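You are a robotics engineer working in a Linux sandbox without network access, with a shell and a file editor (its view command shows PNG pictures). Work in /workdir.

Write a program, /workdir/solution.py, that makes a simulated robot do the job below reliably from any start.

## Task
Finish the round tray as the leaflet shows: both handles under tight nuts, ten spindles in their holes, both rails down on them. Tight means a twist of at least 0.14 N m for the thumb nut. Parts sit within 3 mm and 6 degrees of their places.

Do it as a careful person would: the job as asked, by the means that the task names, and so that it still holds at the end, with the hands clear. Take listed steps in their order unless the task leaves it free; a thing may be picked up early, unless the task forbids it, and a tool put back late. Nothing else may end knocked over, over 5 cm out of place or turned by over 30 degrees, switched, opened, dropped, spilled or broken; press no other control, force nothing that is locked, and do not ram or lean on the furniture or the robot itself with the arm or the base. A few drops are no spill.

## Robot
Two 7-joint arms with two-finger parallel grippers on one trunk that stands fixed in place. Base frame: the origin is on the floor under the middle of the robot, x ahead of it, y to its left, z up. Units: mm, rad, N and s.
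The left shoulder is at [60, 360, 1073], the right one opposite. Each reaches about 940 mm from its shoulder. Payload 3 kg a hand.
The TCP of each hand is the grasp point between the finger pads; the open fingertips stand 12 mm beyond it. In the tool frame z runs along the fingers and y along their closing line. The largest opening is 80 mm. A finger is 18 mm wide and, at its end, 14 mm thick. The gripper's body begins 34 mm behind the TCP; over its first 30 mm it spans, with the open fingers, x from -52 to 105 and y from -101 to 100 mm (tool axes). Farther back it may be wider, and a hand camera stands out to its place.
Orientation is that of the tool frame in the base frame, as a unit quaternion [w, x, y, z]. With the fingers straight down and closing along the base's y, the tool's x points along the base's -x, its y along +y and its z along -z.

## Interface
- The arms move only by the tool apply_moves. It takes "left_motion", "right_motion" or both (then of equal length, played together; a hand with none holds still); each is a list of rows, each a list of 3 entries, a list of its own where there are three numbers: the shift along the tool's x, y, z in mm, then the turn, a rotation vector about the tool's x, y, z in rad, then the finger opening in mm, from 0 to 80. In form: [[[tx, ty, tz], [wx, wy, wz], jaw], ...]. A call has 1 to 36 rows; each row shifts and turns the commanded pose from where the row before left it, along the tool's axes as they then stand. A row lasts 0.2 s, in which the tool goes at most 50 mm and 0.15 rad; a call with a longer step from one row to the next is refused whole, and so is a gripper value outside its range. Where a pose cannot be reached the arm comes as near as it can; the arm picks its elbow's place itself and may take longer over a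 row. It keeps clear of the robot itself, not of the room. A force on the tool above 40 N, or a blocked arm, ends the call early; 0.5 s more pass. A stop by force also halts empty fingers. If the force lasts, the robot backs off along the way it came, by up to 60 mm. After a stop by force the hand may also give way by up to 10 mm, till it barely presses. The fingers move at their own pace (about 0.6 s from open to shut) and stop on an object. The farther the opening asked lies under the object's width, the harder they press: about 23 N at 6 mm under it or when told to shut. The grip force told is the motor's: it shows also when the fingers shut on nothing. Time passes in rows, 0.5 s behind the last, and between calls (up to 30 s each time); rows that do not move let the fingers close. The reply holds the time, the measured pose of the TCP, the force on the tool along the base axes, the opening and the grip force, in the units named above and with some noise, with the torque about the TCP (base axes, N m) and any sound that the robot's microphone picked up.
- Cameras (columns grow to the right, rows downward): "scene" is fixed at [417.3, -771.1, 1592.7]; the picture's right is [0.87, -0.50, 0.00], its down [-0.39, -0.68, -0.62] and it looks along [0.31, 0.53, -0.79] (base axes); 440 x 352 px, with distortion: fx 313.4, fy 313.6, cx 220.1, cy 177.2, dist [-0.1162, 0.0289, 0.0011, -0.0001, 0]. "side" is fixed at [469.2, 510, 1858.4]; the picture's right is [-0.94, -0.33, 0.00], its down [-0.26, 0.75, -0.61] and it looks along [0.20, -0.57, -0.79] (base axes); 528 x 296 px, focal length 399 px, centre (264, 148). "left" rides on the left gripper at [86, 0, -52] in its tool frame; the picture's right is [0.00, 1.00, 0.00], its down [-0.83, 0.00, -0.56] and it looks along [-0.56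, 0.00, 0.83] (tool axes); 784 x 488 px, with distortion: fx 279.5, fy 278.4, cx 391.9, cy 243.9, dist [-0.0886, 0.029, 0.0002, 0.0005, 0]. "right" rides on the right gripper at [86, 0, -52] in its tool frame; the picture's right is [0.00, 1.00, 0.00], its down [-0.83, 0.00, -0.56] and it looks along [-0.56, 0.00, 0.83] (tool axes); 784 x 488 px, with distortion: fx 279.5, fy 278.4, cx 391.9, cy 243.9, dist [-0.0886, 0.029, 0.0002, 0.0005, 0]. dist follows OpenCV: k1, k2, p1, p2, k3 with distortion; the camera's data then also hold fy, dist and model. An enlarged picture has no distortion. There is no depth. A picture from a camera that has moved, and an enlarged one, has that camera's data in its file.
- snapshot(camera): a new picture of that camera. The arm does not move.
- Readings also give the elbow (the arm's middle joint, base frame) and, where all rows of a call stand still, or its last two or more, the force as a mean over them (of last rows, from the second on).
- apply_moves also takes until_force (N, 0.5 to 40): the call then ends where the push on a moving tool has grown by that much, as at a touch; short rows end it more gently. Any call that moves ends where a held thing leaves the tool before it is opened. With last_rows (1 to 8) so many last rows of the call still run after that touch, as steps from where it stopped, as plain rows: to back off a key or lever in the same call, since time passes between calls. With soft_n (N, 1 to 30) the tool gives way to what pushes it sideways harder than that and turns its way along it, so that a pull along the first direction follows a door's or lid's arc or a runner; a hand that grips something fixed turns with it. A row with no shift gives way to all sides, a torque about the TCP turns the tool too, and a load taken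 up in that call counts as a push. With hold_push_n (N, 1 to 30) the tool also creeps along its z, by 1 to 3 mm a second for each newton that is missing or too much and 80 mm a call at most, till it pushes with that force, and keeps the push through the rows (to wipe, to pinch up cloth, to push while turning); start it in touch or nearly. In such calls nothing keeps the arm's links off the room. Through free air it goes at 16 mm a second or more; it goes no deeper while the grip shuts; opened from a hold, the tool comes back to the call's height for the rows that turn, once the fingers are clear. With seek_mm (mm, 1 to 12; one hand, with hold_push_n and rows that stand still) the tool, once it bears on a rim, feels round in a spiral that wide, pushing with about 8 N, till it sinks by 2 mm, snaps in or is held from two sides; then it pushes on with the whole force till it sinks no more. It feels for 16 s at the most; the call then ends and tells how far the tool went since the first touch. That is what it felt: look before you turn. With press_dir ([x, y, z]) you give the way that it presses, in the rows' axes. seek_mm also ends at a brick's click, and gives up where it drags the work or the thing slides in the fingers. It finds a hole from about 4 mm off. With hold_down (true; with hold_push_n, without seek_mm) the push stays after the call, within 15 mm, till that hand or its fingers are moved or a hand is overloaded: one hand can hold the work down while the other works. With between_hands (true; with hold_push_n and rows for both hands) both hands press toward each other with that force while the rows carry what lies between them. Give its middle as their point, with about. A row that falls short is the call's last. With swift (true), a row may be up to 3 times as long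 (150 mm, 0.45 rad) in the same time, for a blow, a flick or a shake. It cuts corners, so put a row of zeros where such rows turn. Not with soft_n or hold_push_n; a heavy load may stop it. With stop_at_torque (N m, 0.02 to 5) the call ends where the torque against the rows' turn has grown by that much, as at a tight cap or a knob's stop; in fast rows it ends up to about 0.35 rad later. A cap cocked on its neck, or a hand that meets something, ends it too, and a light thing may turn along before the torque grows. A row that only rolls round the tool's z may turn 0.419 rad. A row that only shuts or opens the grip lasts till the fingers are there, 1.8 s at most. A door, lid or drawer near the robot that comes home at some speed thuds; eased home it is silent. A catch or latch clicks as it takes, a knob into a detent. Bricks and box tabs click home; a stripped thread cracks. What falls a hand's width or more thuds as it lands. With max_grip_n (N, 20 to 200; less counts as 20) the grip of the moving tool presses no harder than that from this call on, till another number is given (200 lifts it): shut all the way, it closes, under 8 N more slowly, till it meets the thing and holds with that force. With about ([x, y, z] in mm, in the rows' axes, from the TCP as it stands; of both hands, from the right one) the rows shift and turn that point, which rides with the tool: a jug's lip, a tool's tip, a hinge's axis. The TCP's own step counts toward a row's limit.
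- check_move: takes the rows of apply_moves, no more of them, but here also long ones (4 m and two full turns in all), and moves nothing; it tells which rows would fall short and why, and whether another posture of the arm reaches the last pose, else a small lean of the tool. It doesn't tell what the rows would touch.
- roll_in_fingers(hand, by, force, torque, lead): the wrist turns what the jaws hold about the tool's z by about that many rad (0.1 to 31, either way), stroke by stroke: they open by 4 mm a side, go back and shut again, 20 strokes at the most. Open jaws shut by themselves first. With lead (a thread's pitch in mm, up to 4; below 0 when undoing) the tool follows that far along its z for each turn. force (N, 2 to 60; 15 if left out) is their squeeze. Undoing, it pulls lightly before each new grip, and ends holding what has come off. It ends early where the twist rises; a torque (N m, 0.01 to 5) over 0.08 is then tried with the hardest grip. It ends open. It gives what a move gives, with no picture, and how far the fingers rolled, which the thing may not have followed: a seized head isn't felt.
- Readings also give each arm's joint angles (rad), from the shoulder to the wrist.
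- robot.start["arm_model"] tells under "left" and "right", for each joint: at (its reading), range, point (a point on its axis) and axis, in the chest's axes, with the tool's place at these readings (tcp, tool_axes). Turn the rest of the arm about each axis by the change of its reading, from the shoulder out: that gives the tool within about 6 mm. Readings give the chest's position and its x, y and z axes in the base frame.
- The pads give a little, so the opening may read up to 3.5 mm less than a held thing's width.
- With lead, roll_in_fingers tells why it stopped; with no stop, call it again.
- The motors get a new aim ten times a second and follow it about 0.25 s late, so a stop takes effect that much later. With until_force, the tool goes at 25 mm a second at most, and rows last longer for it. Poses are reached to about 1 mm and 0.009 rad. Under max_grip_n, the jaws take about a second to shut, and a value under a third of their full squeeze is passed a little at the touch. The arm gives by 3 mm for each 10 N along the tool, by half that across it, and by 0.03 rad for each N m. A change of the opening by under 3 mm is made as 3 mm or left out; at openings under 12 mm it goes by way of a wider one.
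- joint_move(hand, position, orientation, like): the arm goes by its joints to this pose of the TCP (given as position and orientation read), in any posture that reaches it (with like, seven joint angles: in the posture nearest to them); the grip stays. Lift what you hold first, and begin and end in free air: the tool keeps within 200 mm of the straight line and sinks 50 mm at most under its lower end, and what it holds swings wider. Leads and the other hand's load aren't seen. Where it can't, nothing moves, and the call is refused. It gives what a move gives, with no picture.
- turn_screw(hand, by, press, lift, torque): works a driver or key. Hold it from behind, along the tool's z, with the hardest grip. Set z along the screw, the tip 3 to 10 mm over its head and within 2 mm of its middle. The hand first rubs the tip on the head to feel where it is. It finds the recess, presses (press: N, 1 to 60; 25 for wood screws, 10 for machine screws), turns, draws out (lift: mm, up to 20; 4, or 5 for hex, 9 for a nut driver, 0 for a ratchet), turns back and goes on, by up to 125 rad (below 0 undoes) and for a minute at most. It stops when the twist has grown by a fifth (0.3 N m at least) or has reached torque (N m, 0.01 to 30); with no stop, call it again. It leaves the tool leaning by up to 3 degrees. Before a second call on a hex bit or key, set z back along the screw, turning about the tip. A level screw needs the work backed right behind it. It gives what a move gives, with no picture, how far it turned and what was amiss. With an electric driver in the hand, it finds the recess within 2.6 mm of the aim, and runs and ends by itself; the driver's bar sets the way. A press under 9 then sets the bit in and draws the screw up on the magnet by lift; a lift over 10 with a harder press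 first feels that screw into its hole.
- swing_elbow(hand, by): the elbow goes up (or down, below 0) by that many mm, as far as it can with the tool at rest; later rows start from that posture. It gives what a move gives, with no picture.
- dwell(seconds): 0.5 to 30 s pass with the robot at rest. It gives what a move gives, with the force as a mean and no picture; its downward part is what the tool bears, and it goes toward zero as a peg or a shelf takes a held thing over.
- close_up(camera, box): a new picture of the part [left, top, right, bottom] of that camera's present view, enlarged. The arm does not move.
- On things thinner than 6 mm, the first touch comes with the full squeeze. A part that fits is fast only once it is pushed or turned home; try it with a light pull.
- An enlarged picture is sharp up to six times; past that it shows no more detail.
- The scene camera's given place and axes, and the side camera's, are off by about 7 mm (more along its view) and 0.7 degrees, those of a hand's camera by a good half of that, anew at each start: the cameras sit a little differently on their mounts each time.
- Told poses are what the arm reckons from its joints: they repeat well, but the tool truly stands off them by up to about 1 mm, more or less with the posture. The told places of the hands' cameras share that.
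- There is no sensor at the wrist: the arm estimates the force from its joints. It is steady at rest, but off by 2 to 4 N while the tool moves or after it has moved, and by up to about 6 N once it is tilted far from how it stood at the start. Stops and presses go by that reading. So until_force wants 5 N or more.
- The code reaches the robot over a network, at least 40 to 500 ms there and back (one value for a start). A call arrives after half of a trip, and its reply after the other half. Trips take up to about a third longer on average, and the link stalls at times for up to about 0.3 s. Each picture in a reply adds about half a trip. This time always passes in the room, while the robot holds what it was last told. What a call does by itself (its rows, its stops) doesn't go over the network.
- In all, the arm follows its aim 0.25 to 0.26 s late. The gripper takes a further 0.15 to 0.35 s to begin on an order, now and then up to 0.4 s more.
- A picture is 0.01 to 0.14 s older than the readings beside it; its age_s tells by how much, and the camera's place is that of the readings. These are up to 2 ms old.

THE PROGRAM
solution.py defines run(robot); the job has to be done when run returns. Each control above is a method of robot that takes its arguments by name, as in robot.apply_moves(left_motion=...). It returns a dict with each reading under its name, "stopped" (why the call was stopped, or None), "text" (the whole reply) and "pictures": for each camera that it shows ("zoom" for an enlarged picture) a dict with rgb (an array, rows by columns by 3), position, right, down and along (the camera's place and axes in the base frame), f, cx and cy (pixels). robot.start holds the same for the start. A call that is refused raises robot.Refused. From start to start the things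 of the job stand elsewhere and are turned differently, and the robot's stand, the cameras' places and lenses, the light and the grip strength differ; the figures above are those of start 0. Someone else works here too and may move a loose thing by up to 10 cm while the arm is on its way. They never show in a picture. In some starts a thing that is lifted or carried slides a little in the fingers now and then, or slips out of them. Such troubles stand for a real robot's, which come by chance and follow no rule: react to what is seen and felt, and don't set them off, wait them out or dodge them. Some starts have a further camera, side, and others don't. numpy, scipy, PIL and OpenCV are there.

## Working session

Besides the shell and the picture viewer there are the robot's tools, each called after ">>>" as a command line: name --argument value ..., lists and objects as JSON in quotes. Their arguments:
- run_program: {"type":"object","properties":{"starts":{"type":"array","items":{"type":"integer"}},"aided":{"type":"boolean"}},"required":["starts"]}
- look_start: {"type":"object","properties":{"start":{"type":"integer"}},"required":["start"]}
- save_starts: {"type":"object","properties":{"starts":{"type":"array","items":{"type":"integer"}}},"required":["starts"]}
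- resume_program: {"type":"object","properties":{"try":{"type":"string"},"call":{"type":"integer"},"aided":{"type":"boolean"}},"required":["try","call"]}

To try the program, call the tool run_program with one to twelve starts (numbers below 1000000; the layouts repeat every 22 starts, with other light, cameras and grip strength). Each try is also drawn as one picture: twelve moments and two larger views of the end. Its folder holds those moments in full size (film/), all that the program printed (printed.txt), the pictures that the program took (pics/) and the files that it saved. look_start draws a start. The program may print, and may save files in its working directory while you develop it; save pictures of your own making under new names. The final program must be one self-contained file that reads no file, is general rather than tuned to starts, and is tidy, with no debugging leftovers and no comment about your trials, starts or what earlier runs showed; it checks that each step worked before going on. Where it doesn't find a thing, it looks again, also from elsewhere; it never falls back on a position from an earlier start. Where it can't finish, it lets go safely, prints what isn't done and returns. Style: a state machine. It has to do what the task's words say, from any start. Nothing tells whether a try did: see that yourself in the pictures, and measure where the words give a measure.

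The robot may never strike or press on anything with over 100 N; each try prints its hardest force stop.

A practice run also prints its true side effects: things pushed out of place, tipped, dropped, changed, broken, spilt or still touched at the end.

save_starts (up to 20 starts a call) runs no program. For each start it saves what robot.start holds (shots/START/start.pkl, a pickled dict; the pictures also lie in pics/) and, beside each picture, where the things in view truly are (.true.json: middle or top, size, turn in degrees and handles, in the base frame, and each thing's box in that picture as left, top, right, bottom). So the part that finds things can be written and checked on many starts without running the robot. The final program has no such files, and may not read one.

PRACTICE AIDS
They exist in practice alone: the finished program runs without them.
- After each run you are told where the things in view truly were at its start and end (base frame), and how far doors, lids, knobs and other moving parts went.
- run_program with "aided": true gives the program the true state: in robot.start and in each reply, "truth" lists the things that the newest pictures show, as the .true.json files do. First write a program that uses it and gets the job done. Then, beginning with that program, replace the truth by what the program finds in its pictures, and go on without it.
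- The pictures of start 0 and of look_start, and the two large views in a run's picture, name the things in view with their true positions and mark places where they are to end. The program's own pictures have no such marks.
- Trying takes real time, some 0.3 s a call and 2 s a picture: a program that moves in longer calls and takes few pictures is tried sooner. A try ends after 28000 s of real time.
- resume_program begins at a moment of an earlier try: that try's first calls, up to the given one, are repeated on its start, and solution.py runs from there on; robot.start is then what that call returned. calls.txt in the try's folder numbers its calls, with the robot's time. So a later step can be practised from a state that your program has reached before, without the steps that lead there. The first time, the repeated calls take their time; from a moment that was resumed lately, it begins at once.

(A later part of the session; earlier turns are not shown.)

```bash
cd /workdir/dev; cat src/3_parts.py src/4_arm.py
```

```text
# ---------------------------------------------------------------- the kit

DARK, PALE = (-0.33, -0.34, -0.33), (0.33, 0.34, 0.33)
TEAL, BRASS, PIN = (-1.0, 0.4, 0.0), (0.35, 0.0, -1.0), (0.6, 0.0, -1.0)

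# The tray's own frame lies in the middle of its top, with x toward the far row of holes.
TRAY_RADIUS, TRAY_HEIGHT, HOLE_RING, STUD_HEIGHT = 160.0, 39.5, 143.0, 16.0
ROW = np.radians([-40, -20, 0, 20, 40])
HOLES = [(side * HOLE_RING * np.cos(angle), side * HOLE_RING * np.sin(angle)) for side in (1, -1) for angle in ROW]
TRAY_HOLES = [(ring(4.25, 0, 24, hole), DARK) for hole in HOLES]
ONE_HOLE = Shape(rims=[(ring(4.25, 0, 24), DARK)])
TRAY_EDGE = [(ring(TRAY_RADIUS, 0, 200), PALE)]


def turned(profile, tone):
    return [(np.vstack([ring(*lower), ring(*upper)]), tone) for lower, upper in zip(profile, profile[1:])]


def spindle_shape(lower_pin):
    """About its middle, along z."""
    half = [(8, 0), (7.7, 4.6), (5.0, 10.2), (8, 12), (8, 17)]
    pin = [(4, 17), (4, 26.4), (2.85, 28)]
    solids = turned(half, TEAL) + turned([(r, -z) for r, z in half], TEAL) + turned(pin, None)
    return Shape(solids + (turned([(r, -z) for r, z in pin], PIN) if lower_pin else []))


def handle_shape():
    """From the middle between its feet, along x."""
    solids = [(np.vstack([ring(10.9, z, 32, (side * x, 0)) for z in (0, 2.5) for x in (36, 59)]), DARK)
              for side in (1, -1)]
    path = [(34, 2.5, 0)] + [(15 + 19 * np.cos(a), 14.3 + 19 * np.sin(a), a) for a in np.linspace(0, np.pi / 2, 5)]
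    path += [(-x, z, np.pi - a) for x, z, a in path[::-1]]
    hoops = [carry(pose(turn([0, -a, 0]), (x, 0, z)), ring(5, 0, 16)) for x, z, a in path]
    solids += [(np.vstack(pair), DARK) for pair in zip(hoops, hoops[1:])]
    return Shape(solids, [(ring(3.75, 2.5, 24, (side * 58, 0)), PALE) for side in (1, -1)])


def rail_shape():
    """From under its middle hole, with x out of the bend."""
    def at(angle, radius=HOLE_RING):
        return radius * np.cos(angle) - HOLE_RING, radius * np.sin(angle)

    angles = np.radians(np.linspace(-42, 42, 17))
    cuts = [np.array([(*at(a, HOLE_RING + w), z) for w in (-9.9, 9.9) for z in (0.7, 13.3)]) for a in angles]
    solids = [(np.vstack(pair), DARK) for pair in zip(cuts, cuts[1:])]
    solids += [(np.vstack([ring(9.9, z, 32, at(a)) for z in (0.7, 13.3)]), DARK) for a in angles[[0, -1]]]
    return Shape(solids, [(ring(4.7, 13.5, 24, at(a)), DARK) for a in ROW])


def nut_shape():
    """From its underside, along z."""
    return Shape(turned([(7.3, 0), (7, 2), (7, 4.5), (10.2, 7.5), (10.2, 17.3), (7, 20), (1, 21)], BRASS))


def ramp(value, low, high):
    return np.clip((value - low) / (high - low), 0, 1)


def ratio(rgb, upper, lower):
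    return np.log((rgb[..., upper] + 8) / (rgb[..., lower] + 8))


def white(rgb):
    return rgb[..., 2] / 255


def dark(rgb):
    green = cv2.GaussianBlur(rgb[..., 1], (0, 0), 1) + 1
    return ramp(green / cv2.morphologyEx(green, cv2.MORPH_CLOSE, np.ones((61, 61))), 0.8, 0.45)


def teal(rgb):
    return ramp(ratio(rgb, 1, 0), 0.0, 0.25) * ramp(ratio(rgb, 2, 1), -0.4, -0.25)


def brass(rgb):
    yellow = cv2.GaussianBlur(np.minimum(ratio(rgb, 0, 2), ratio(rgb, 1, 2)), (0, 0), 1)
    yellower = ramp(cv2.morphologyEx(yellow, cv2.MORPH_TOPHAT, np.ones((61, 61))), 0.2, 0.5)
    return cv2.morphologyEx(yellower, cv2.MORPH_CLOSE, np.ones((9, 9)))


def every(degrees, span=360):
    return np.radians(np.arange(0, span, degrees))


@dataclass(eq=False)
class Kind:
    name: str
    shape: Shape            # as it shows where it rests
    held: Shape             # as it shows in the air
    tint: object            # tells for each pixel how like the part's colour it is
    sure: float             # the share of its outline that must be borne out
    rests: list             # how it can rest: a pose, the turns that differ, and the levels over the table
    apart: float            # the least distance between two of them
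    alike: list             # the turns that leave it the same
    grips: list             # where the tool may be, in its own axes, and how much that is disliked
    width: float            # the opening that is read when it is held
    jaw: float              # the opening with which it is approached and let go
    entry: float            # how far over its seat it first meets it
    wobble: tuple           # how far it is apt to lean in the fingers, along and about their closing line

    def stencils(self, rest, turns, level):
        """For each turn: its pose, the middles of its solids, and points close round its footprint."""
        clouds = [cloud for cloud, tone in self.shape.solids if tone is not None]
        within = np.array([cloud.mean(0) for cloud in clouds])
        footprint = np.full((300, 300), 255, np.uint8)
        for cloud in clouds:
            corners = (carry(rest, cloud)[:, :2] + 150).round().astype(np.int32)
            cv2.fillConvexPoly(footprint, cv2.convexHull(corners), 0)
        grown = (cv2.distanceTransform(footprint, cv2.DIST_L2, 5) < 6).astype(np.uint8)
        border = cv2.findContours(grown, cv2.RETR_EXTERNAL, cv2.CHAIN_APPROX_NONE)[0][0][:, 0] - 150.0
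        border = border[::max(len(border) // 20, 8)]
        middles = carry(rest, within)
        nearest = norm(border[:, None] - middles[None, :, :2], axis=2).argmin(1)
        around = carry(inv(rest), np.column_stack([border, middles[nearest, 2]]))
        return [(flat(0, 0, level, yaw) @ rest, within, around) for yaw in turns]


BOARD, HOLDER = 9.0, 21.0
LEVELS = (0.0, BOARD, HOLDER, TRAY_HEIGHT)
ROUND = [flat(0, 0, 0, yaw) for yaw in every(15)]

HANDLE = Kind(
    'handle', handle_shape(), handle_shape(), dark, sure=0.72, apart=25, width=9.4, jaw=26, entry=15,
    wobble=(0.04, 0.03), rests=[(flat(0, 0, 0), every(5, 180), LEVELS)],
    alike=[flat(0, 0, 0), flat(0, 0, 0, np.pi)], grips=[(tool_at((0, 0, 26.5), 0), 0)])
NUT = Kind(
    'nut', nut_shape(), nut_shape(), brass, sure=0.65, apart=18, width=19.3, jaw=31, entry=4.8,
    wobble=(0.005, 0.015), rests=[(flat(0, 0, 0), [0], LEVELS)],
    alike=ROUND, grips=[(tool_at((0, 0, 17), 0), 0)])
SPINDLE = Kind(
    'spindle', spindle_shape(False), spindle_shape(True), teal, sure=0.75, apart=15, width=15.1, jaw=28, entry=11,
    wobble=(0.005, 0.06), rests=[(flat(0, 0, 17), [0], [HOLDER])],
    alike=ROUND, grips=[(tool_at((0, 0, 12), 0), 0)])
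RAIL = Kind(
    'rail', rail_shape(), rail_shape(), dark, sure=0.76, apart=22, width=20.2, jaw=32, entry=11,
    wobble=(0.007, 0.03), rests=[(flat(0, 0, 0), every(4), LEVELS)],
    alike=[flat(0, 0, 0)],
    grips=[(tool_at((HOLE_RING * (np.cos(a) - 1), HOLE_RING * np.sin(a), 15.5), a + np.pi / 2), 2 * abs(a))
           for a in np.radians([0, -10, 10, -20, 20])])
KINDS = (HANDLE, NUT, SPINDLE, RAIL)

NUT_SET_ON, NUT_DOWN, PITCH, NUT_TWIST = 10.0, 4.0, 1.0, 0.145


@dataclass(eq=False)
class Part:
    kind: Kind
    pose: np.ndarray

    @property
    def at(self):
        return self.pose[:3, 3]


@dataclass(eq=False)
class Seat:
    name: str
    kind: Kind
    place: np.ndarray       # in the tray's frame
    filled: bool = False
    done: bool = False
    tries: int = 0
    bias: float = None      # by how much the camera overrates the height of its nut


def board_under(points, margins, height):
    """Points on the top of an oblong board that stands out by two margins round some things, the long way first."""
    middle, size, degrees = cv2.minAreaRect(np.float32(points)[:, :2])
    halves = np.array(size) / 2 + (margins if size[0] > size[1] else margins[::-1])
    top = block(*(np.linspace(-half, half, int(half / 2.5)) for half in halves), [height])
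    return carry(flat(*middle, 0, np.radians(degrees)), top)


def leaflet():
    """The seats in the order in which the leaflet fills them."""
    sides = (('left', 122), ('right', -122))
    seats = [Seat(f'{side} handle', HANDLE, flat(0, y, 0)) for side, y in sides]
    seats += [Seat(f'{row} {side} nut', NUT, flat(x, y, NUT_SET_ON))
              for row, x in (('near', -58), ('far', 58)) for side, y in sides]
    for row, holes, yaw in (('far', HOLES[:5], 0), ('near', HOLES[5:], np.pi)):
        seats += [Seat(f'{row} spindle {k + 1}', SPINDLE, flat(*hole, 17)) for k, hole in enumerate(holes)]
        seats.append(Seat(f'{row} rail', RAIL, flat(*holes[2], 34, yaw)))
    return seats


# ---------------------------------------------------------------- the arm

class Arm:
    """One arm. It keeps track of the commanded pose and turns goals into rows."""

    def __init__(self, robot, side):
        self.robot, self.side, self.jaw = robot, side, 80.0
        self.read(robot.start)

    def read(self, reply, aim=None):
        w, x, y, z = reply[self.side + '_orientation']
        self.tool = pose(Rotation.from_quat([x, y, z, w]).as_matrix(), reply[self.side + '_position'])
        self.width = reply[self.side + '_width']
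        self.stopped = reply['stopped']
        self.astray = aim is not None and (bool(self.stopped) or norm(offset(aim, self.tool)[:3]) > 4)
        self.aim = self.tool if aim is None or self.astray else aim @ nudge(0.4 * offset(aim, self.tool))

    def play(self, steps, jaws, **guard):
        """Plays steps (shift and turn) with their openings, one a row. Tells whether the arm got to the end."""
        for first in range(0, len(steps), 36):
            rows, aim = [], self.aim
            for step, jaw in zip(steps[first:first + 36], jaws[first:]):
                rows.append([step[:3].tolist(), step[3:].tolist(), float(jaw)])
                aim = aim @ nudge(step)
            self.jaw = rows[-1][2]
            self.read(self.robot.apply_moves(**{self.side + '_motion': rows}, **guard), aim)
            if self.astray:
                return False
        return True

    def move(self, *goals, step=30.0, jaw=None, rest=0, **guard):
        """Goes to the goals one after the other, along straight lines, and then rests for so many rows."""
        steps, aim = [], self.aim
        for goal in goals:
            start, end = (np.hstack([frame[:3, 3], *yaw_and_lean(frame)]) for frame in (aim, goal))
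            way = end - start
            count = int(np.ceil(max(norm(way[:3]) / step, (abs(way[3]) + norm(way[4:])) / 0.13, 1)))
            for at in np.linspace(start, end, count + 1)[1:]:
                exact = offset(aim, tool_at(at[:3], at[3], at[4:]))
                steps.append(np.concatenate([exact[:3].round(1), exact[3:].round(3)]))
                aim = aim @ nudge(steps[-1])
        steps += [np.zeros(6)] * rest
        return self.play(steps, [self.jaw if jaw is None else jaw] * len(steps), **guard)

    def set_jaw(self, jaw, **guard):
        return self.move(jaw=jaw, rest=2, **guard)


# ---------------------------------------------------------------- choosing how to hold

FINGERTIPS = 13.0


def hand_boxes(jaw):
    """The hand in the tool's axes, as the low and the high corners of boxes."""
    half = jaw / 2
    finger = [((-9.5, half, -11), (9.5, half + 14.5, FINGERTIPS)), ((-11, half + 5, -18), (11, half + 22, -11)),
              ((-12, half + 5, -34), (12, half + 26, -18))]
    other = [((x0, -y1, z0), (x1, -y0, z1)) for (x0, y0, z0), (x1, y1, z1) in finger]
    body, back = ((-20, -105, -112), (20, 105, -34)), ((-52, -18, -100), (-20, 18, -45))
    camera, wrist = ((20, -15, -100), (105, 15, -49)), ((-48, -90, -260), (48, 90, -105))
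    return np.array([*finger, *other, body, back, camera, wrist], float)


def lowest(tool, jaw):
    """The height of the hand's lowest point."""
    return tool[2, 3] + (hand_boxes(jaw) * tool[2, :3]).min(1).sum(1).min()


def stretch(tool):
    """How far the arm is stretched, from the shoulder to the wrist."""
    way = tool[:3, 3] - 207 * tool[:3, 2] - SHOULDER
    along = way @ tool[:3, 2]
    return np.hypot(along, norm(way - along * tool[:3, 2]) - 88)


def strain(tool):
    """How awkward a pose is for the arm: endless where it is out of reach."""
    length = stretch(tool)
    if length > 706 or tool[2, 2] > -0.3:
        return np.inf
    yaw, lean = yaw_and_lean(tool)
    roll = yaw - bearing(tool[:3, 3])
    if not -1.9 < roll < 3.55:
        return np.inf
    return 4 * norm(lean) + 0.05 * abs(roll - 1.5) + 0.06 * max(length - 694, 0)


def crowding(tool, jaw, obstacles, target):
    """How close the hand comes to the obstacles on its way down, and how much they hide the target."""
    boxes = hand_boxes(jaw)
    points = carry(inv(tool), np.vstack([obstacles[obstacles[:, 2] > tool[2, 3] - 70 + rise] - rise * UP
                                         for rise in (0, 15, 30, 50)]))[:, None]
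    gap = norm(np.maximum(np.maximum(boxes[:, 0] - points, points - boxes[:, 1]), 0), axis=2).min(initial=50)
    if gap < 2.5:
        return np.inf
    sight = carry(raised(tool, 20), CAMERA[:3, 3]) - target
    along = (obstacles - target) @ sight / norm(sight)
    beside = norm(np.cross(obstacles - target, sight / norm(sight)), axis=1)[along > 12].min(initial=50)
    return 0.025 * max(11 - gap, 0) ** 2 + 0.1 * max(12 - beside, 0)


def best_turn(kind, where, grip, obstacles, floor=-np.inf, push=0.0):
    """Of the turns that leave the part the same, the one that suits a grip best, after its cost."""
    near = obstacles[(norm(obstacles - where[:3, 3], axis=1) < 220) & (obstacles[:, 2] > floor + 3)]
    tools = [(where @ alike @ grip, alike) for alike in kind.alike]
    options = [(strain(flat(push, 0, 0) @ tool), tool, alike)
               for tool, alike in tools if lowest(tool, kind.jaw) > floor + 1.5]
    best = np.inf, None
    for cost, tool, alike in sorted(options, key=lambda option: option[0]):
        if cost < best[0]:
            cost += crowding(tool, kind.jaw, near, carry(tool, (0, 0, 10)))
            best = (cost, alike) if cost < best[0] else best
    return best


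def plan_grasp(part, seat, obstacles, push):
    """The best grip for taking a part, pushing it so far ahead, and setting it down where a seat's pose is given.

    Returns the part's pose and the seat's turn as that grip counts them, and the grip; None if there is none."""
    kind, best = part.kind, (np.inf, None)
    floor = np.vstack(kind.shape.clouds(part.pose))[:, 2].min()
    pitches = sorted(np.arange(-11, 12) * 0.06, key=abs)
    for pitch, (plain, dislike), flip in product(pitches, kind.grips, (0, np.pi)):
        if 4 * abs(pitch) + dislike > best[0] or (flip and len(kind.alike) > 1):
            continue
        grip = plain @ flat(0, 0, 0, flip) @ nudge([0, 0, 0, 0, pitch, 0])
        taking, alike = best_turn(kind, part.pose, grip, obstacles, floor, push)
        if taking + dislike < best[0]:
            setting, twist = (0, None) if seat is None else best_turn(kind, seat, grip, obstacles)
            if taking + setting + dislike < best[0]:
                best = taking + setting + dislike, (part.pose @ alike, twist, grip)
    return best[1]
```

```bash
cd /workdir/dev; sed -n 1,330p src/5_job.py
```

```text
# ---------------------------------------------------------------- the job

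class State(Enum):
    PARK_LEFT = auto()
    FIND_TRAY = auto()
    CALIBRATE = auto()
    CHOOSE = auto()
    SEARCH = auto()
    SLIDE_TRAY = auto()
    PICK = auto()
    SLIDE_HOLDER = auto()
    LIFT = auto()
    PLACE = auto()
    CHECK = auto()
    RUN_DOWN = auto()
    TIGHTEN = auto()
    INSPECT = auto()
    LEAVE = auto()


LOOKOUTS = [(620, -300), (560, 0), (560, -600), (420, -300)]
STATIONS = [(-70, 280), (-20, -300), (0, 0), (0, 150), (0, -150), (-60, -500), (-140, 400)]
MOST_TRIES, MOST_STEPS = 6, 500
RAIL_GAP, STROKE = 0.9, 0.72
FALL = PITCH * STROKE / np.pi


class Job:
    """Each state is a method that does one step, checks it, and returns the next state."""

    def __init__(self, robot):
        self.robot, self.arm = robot, Arm(robot, 'right')
        self.mount = np.zeros(6)
        self.tray = self.home = None
        self.seats, self.loose = leaflet(), []
        self.holder = self.board = np.zeros((0, 3))
        self.seat = self.part = self.grip = self.twist = self.hold = None
        self.leads, self.searches = [], 0
        self.tray_slid, self.holder_slid = np.zeros(3), np.zeros(3)
        self.shift = self.anchor = None
        self.slides = self.inspections = 0

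    def run(self):
        state, steps = State.PARK_LEFT, 0
        try:
            while state is not State.LEAVE and steps < MOST_STEPS:
                state, steps = getattr(self, state.name.lower())(), steps + 1
        except self.robot.Refused as refusal:
            print(f'The robot refused a call: {refusal}')
        self.leave()

    # ---- what is known

    @property
    def table(self):
        return self.tray[2, 3] - TRAY_HEIGHT

    def seated(self, but=None):
        return [Part(seat.kind, self.tray @ seat.place) for seat in self.seats if seat.filled and seat is not but]

    def loose_of(self, kind):
        return [part for part in self.loose if part.kind is kind]

    def racked(self):
        """The spindles that stand in their holder."""
        return [part for part in self.loose_of(SPINDLE) if abs(part.pose[2, 2]) > 0.97 and part.at[2] < self.tray[2, 3] + 8]

    def missing(self, kind):
        return sum(seat.kind is kind and not seat.filled for seat in self.seats) - len(self.loose_of(kind))

    def tray_shape(self, rims, kinds):
        """The tray with all that is seated on it, of which only the given kinds count as its outline."""
        return Shape([(carry(seat.place, cloud), tone if seat.kind in kinds else None)
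                      for seat in self.seats if seat.filled for cloud, tone in seat.kind.shape.solids], rims)

    def others(self, where):
        """The solids of the parts round the one at this pose."""
        return [cloud for part in self.loose + self.seated() if 8 < norm(part.at - where[:3, 3]) < 260
                for cloud in part.kind.shape.clouds(part.pose)]

    def hiders(self, where):
        """What may hide a part at this pose."""
        board = carry(self.tray, np.vstack([ring(TRAY_RADIUS, z, 64) for z in (0, -12)]))
        return self.others(where) + ([board] if norm((where - self.tray)[:2, 3]) > TRAY_RADIUS else [])

    def obstacles(self, but):
        """Points on the tops of the tray and the boards, and on all parts but one."""
        clouds = [carry(self.tray, ring(radius, 0, int(radius * 0.8))) for radius in np.arange(8, TRAY_RADIUS + 1, 8)]
        clouds += [self.holder, self.board]
        for part in self.loose + self.seated():
            clouds += part.kind.shape.clouds(part.pose) if norm(part.at - but.at) > 8 else []
        points = np.vstack(clouds)
        return points[np.unique((points / 2.5).round(), axis=0, return_index=True)[1]]

    # ---- looking

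    def look(self):
        return View(self.robot.snapshot(camera='right')['pictures']['right'], self.mount, self.arm.width)

    def look_closer(self, view, point, half):
        """An enlarged picture of so many mm round a point, from where the view was taken."""
        size = np.array(view.rgb.shape[1::-1])
        reach = np.clip(half * view.focal[0] / view.depth(point), 42, size[1] / 2 - 1) * size / size[1]
        middle = np.clip(view.project(point), reach, size - reach)
        box = [int(edge) for edge in (*(middle - reach), *(middle + reach))]
        return View(self.robot.close_up(camera='right', box=box)['pictures']['zoom'], self.mount, self.arm.width)

    def look_round(self, point):
        """Four views from over a point, or from as near to it as the arm reaches."""
        way = point[:2] - SHOULDER[:2]
        spot = [*(SHOULDER[:2] + way * np.clip(norm(way), 480, 770) / norm(way)), self.tray[2, 3] + 190]
        yaws = bearing(spot) + np.pi / 2 * np.arange(-1, 3)
        views = []
        for yaw in yaws if yaw_and_lean(self.arm.aim)[0] < yaws.mean() else yaws[::-1]:
            self.travel(tool_at(spot, yaw), jaw=80 if self.hold is None else None)
            views.append(self.look())
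        return views

    def in_hand(self, view):
        return [] if self.hold is None else self.part.kind.held.clouds(view.tool @ self.hold)

    def seek_tray(self, views, middle, levels):
        """The tray's pose, roughly, from its pale rim and the dark of its holes and of what is seated on it."""
        cuts = Cuts(views, white, middle, 420, 4)
        rims = np.array([np.mean([ramp(cuts.mean_at([inner]) - cuts.mean_at([outer]), 0.02, 0.1)
                                  for inner, outer in zip(ring(155, z, 60), ring(165, z, 60))], axis=0)
                         for z in levels])
        level, *spot = np.unravel_index(rims.argmax(), rims.shape)
        if rims.max() < 0.55:
            return None
        marks = [(*hole, 0) for hole in HOLES] + [cloud.mean(0) for cloud, _ in self.tray_shape([], ()).solids]
        turns = [flat(*cuts.grid[tuple(spot)], levels[level], yaw) for yaw in every(1, 180) - np.pi / 2]
        places = np.array([carry(frame, marks) for frame in turns])
        spots = [cv2.GaussianBlur(dark(view.rgb).astype(np.float32), (0, 0), 4) for view in views]
        return turns[sum(sample(image, view.project(places)).sum(1) for image, view in zip(spots, views)).argmax()]

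    def follow_tray(self, views, reach=3.0):
        """Fits the tray where it was last seen. Tells whether it is still there."""
        hiders = self.in_hand(views[0]) + [cloud for part in self.loose for cloud in part.kind.shape.clouds(part.pose)]
        guess = flat(*self.tray[:2, 3], self.home[2, 3], heading(self.tray))
        found, whole = fit(views, self.tray_shape(TRAY_HOLES + TRAY_EDGE, [SPINDLE]), guess,
                           (reach, reach, 1.2, 0, 0, reach / 150), reach, hiders)
        _, marks = fit(views, self.tray_shape(TRAY_HOLES, [SPINDLE]), found, np.zeros(6), 1.0, hiders)
        there = whole > 0.7 and marks > 0.55
        if there:
            self.tray = found
        return there

    def follow_hole(self, view):
        """Sets the tray's place by the hole that is to be filled, since the spindles round it may lean."""
        hole = self.tray @ flat(*self.seat.place[:2, 3], 0)
        found, share = fit([view], ONE_HOLE, hole, (1.5, 1.5, 0, 0, 0, 0), 2.0, self.in_hand(view) + self.others(hole))
        if share > 0.8:
            self.tray = flat(*(found - hole)[:3, 3]) @ self.tray

    def refind_tray(self):
        last = self.tray
        for aside in ((0, 0, 0), (-90, 0, 0), (0, 120, 0), (0, -120, 0)):
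            views = self.look_round(last[:3, 3] + aside)
            for self.tray in (self.seek_tray(views, last[:3, 3], [last[2, 3]]), last):
                if self.tray is not None and self.follow_tray(views, 7.0) and self.follow_tray(views):
                    return True
        return False

    def refit(self, views, kind, guess, spread=(3, 3, 0.7, 0, 0, 0.05), doubt=1.0):
        """The best fit of a part near a guess, after its share."""
        hiders, best = self.hiders(guess), (0.0, guess)
        for reach in (4.0, 2.0, 7.0):
            found, share = fit(views, kind.shape, guess, spread, reach, hiders)
            best = (share, found) if share > best[0] else best
            if not kind.sure - doubt < best[0] < kind.sure + 0.12:
                break
        return best

    def follow_part(self, views, part):
        share, found = self.refit(views, part.kind, part.pose)
        if share > part.kind.sure - 0.1:
            part.pose = found
        return share > part.kind.sure - 0.1

    def follow_hold(self, views, shape):
        """Fits the held part, which may have slid or pivoted between the fingers."""
        tool, kind = views[0].tool, self.part.kind
        guess, hiders = tool @ self.hold, self.others(tool @ self.hold)
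        about = flat(*tool[:3, 3], yaw_and_lean(tool)[0])
        roll, pitch = kind.wobble
        starts = [(0, tilt, (1, 0.6, 0.3, roll, pitch, 0.008), 2.5) for tilt in (0, 0.13, -0.13, 0.26, -0.26)]
        starts += [(drop, 0, (3, 1, 3, 2 * roll, 0.12, 0.02), 3.5) for drop in (0, 3, 6, 10, 14, 18)]
        best, share = guess, 0.0
        for drop, tilt, spread, reach in starts:
            start = about @ nudge([0, 0, -drop, 0, tilt, 0]) @ inv(about) @ guess
            found, other = fit(views, shape, start, spread, reach, hiders, about)
            if other > share + 0.05:
                best, share = found, other
            if share > kind.sure + 0.14:
                break
        if share > kind.sure - 0.15:
            self.hold = inv(tool) @ best
        return share > kind.sure - 0.15

    def look_at_hold(self):
        views = [self.look()]
        if self.part.kind in (NUT, SPINDLE):
            views.append(self.look_closer(views[0], carry(views[0].tool, (0, 0, 12)), 30))
        return views

    def sits(self, views, seat):
        """Whether the views show a part in the seat."""
        goal = self.tray @ seat.place
        share, found = self.refit(views, seat.kind, goal, (1, 1, 2, 0.04, 0.04, 0.01))
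        miss = offset(goal, found)
        return bool(share > seat.kind.sure - 0.15 and norm(miss[:3]) < 2.4 and norm(miss[3:5]) < 0.09)

    def find(self, views, kind, middle):
        """Looks for missing parts of a kind that rest on something level."""
        cuts = Cuts(views, kind.tint, middle, 300, 2.5)
        for rest, turns, levels in kind.rests:
            if self.missing(kind) <= 0:
                return
            matches = [match for level in levels
                       for match in cuts.matches(kind.stencils(rest, turns, self.table + level), 0.48, kind.apart)]
            for guess, _ in sorted(matches, key=lambda match: -match[1])[:40]:
                known = [part.at for part in self.loose + self.seated() if part.kind is kind]
                if self.missing(kind) > 0 and all(norm((at - guess[:3, 3])[:2]) > kind.apart for at in known):
                    share, found = self.refit(views, kind, guess, doubt=0.2)
                    if share > kind.sure and all(norm((at - found[:3, 3])[:2]) > kind.apart / 2 for at in known):
                        self.loose.append(Part(kind, found))

    def find_cocked(self, views, seat):
        """Looks for a part that hangs askew on its seat."""
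        kind, goal = seat.kind, self.tray @ seat.place
        corners = np.vstack(kind.shape.clouds(goal))
        foot = flat(*goal[:2, 3], corners[:, 2].min())
        tilt = min(10 / norm(corners[:, :2] - goal[:2, 3], axis=1).max(), 0.3)
        tilts = [(0, 0, 0), *ring(tilt, 0, 8)]
        guesses = [foot @ pose(turn(way), (0, 0, kind.entry * lift)) @ inv(foot) @ goal
                   for way in tilts for lift in (0.2, 0.7)]
        fits = [fit(views, kind.shape, guess, (2, 2, 3, tilt / 2, tilt / 2, 0.02), 4.0, self.hiders(goal))
                for guess in guesses]
        found, share = max(fits, key=lambda result: result[1])
        if share > kind.sure:
            self.loose.append(Part(kind, found))

    # ---- moving

    def cruising(self, tool, top):
        """The pose, raised till the hand and what it holds pass over the height top."""
        held = [] if self.hold is None else self.part.kind.held.clouds(tool @ self.hold)
        bottom = min([lowest(tool, self.arm.jaw)] + [cloud[:, 2].min() for cloud in held])
        return raised(tool, max(top + 18 - bottom, 0))

    def travel(self, goal, jaw=None):
        """Goes up, and then over the goal. A part is carried no higher than its way needs."""
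        top = self.tray[2, 3] + 76
        if self.hold is not None:
            way = np.linspace(self.arm.aim[:2, 3], goal[:2, 3], 20)
            points = self.obstacles(self.part)
            top = points[norm(points[:, None, :2] - way, axis=2).min(1) < 135, 2].max(initial=top - 76 + STUD_HEIGHT)
        over = self.cruising(self.arm.aim, top)
        if over[2, 3] > self.arm.aim[2, 3] + 3 and not self.arm.move(over, step=18):
            return False
        return self.arm.move(self.cruising(goal, top), jaw=jaw, rest=3)

    def lower(self, goal, step=5.0, rest=2):
        return self.arm.move(goal, step=step, rest=rest, until_force=10)

    def holding(self):
        return abs(self.arm.width - self.part.kind.width) < 3.0

    def take_hold(self):
        """Looks twice on the way down to the chosen part, and shuts the fingers on it. Tells whether they hold it."""
        part, arm = self.part, self.arm
        if not self.travel(part.pose @ self.grip, jaw=part.kind.jaw):
            return False
        views = [self.look()]
        if not self.follow_part(views, part) or not self.lower(raised(part.pose @ self.grip, 30)):
            return False
        views.append(self.look())
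        if not self.follow_part(views[1:], part):
            return False
        goal = part.pose @ self.grip
        if not (self.lower(raised(goal, 20), rest=0) and self.lower(goal, step=4)):
            return False
        arm.set_jaw(0)
        if not self.holding():
            arm.set_jaw(part.kind.jaw)
            return False
        self.hold = nudge(offset(arm.tool, goal) * (1, 0, 1, 0, 1, 0)) @ inv(self.grip)
        return True

    def let_go(self):
        self.arm.move(self.arm.tool, rest=1)
        self.arm.set_jaw(max(self.part.kind.jaw, self.arm.width + 8))
        self.hold = None

    def lose(self, where):
        """Gives up the chosen part and has it looked for again."""
        if self.hold is not None:
            self.let_go()
        self.loose = [part for part in self.loose if part is not self.part]
        self.leads.append(where)
        return State.SEARCH

    def draw(self, slack):
        """Draws what is held along the table, and backs off to take the load off it. Returns the way gone."""
        start = self.arm.tool[:3, 3]
        self.arm.move(flat(*self.shift) @ self.arm.aim, step=3, rest=2, until_force=22)
        self.arm.move(flat(*-slack * self.shift / norm(self.shift)) @ self.arm.tool, rest=1)
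        return (self.arm.tool[:3, 3] - start) * (1, 1, 0)

    def choose_grasp(self, part, seat=None):
        goal = None if seat is None else self.tray @ seat.place
        plan = plan_grasp(part, goal, self.obstacles(part), 0 if self.shift is None else max(self.shift[0], 0))
        if plan is not None:
            self.part, (part.pose, self.twist, self.grip) = part, plan
        return plan is not None

    # ---- the states

    def park_left(self):
        left = Arm(self.robot, 'left')
        left.move(pose(left.tool[:3, :3], SHOULDER * (1, -1, 1) + (340, 60, -20)))
        return State.FIND_TRAY

    def find_tray(self):
        height = SHOULDER[2] - 20
        for x, y in LOOKOUTS:
            views = []
            for aside in (-130, 130):
                self.arm.move(tool_at((x, y + aside, height), 0), rest=2)
```

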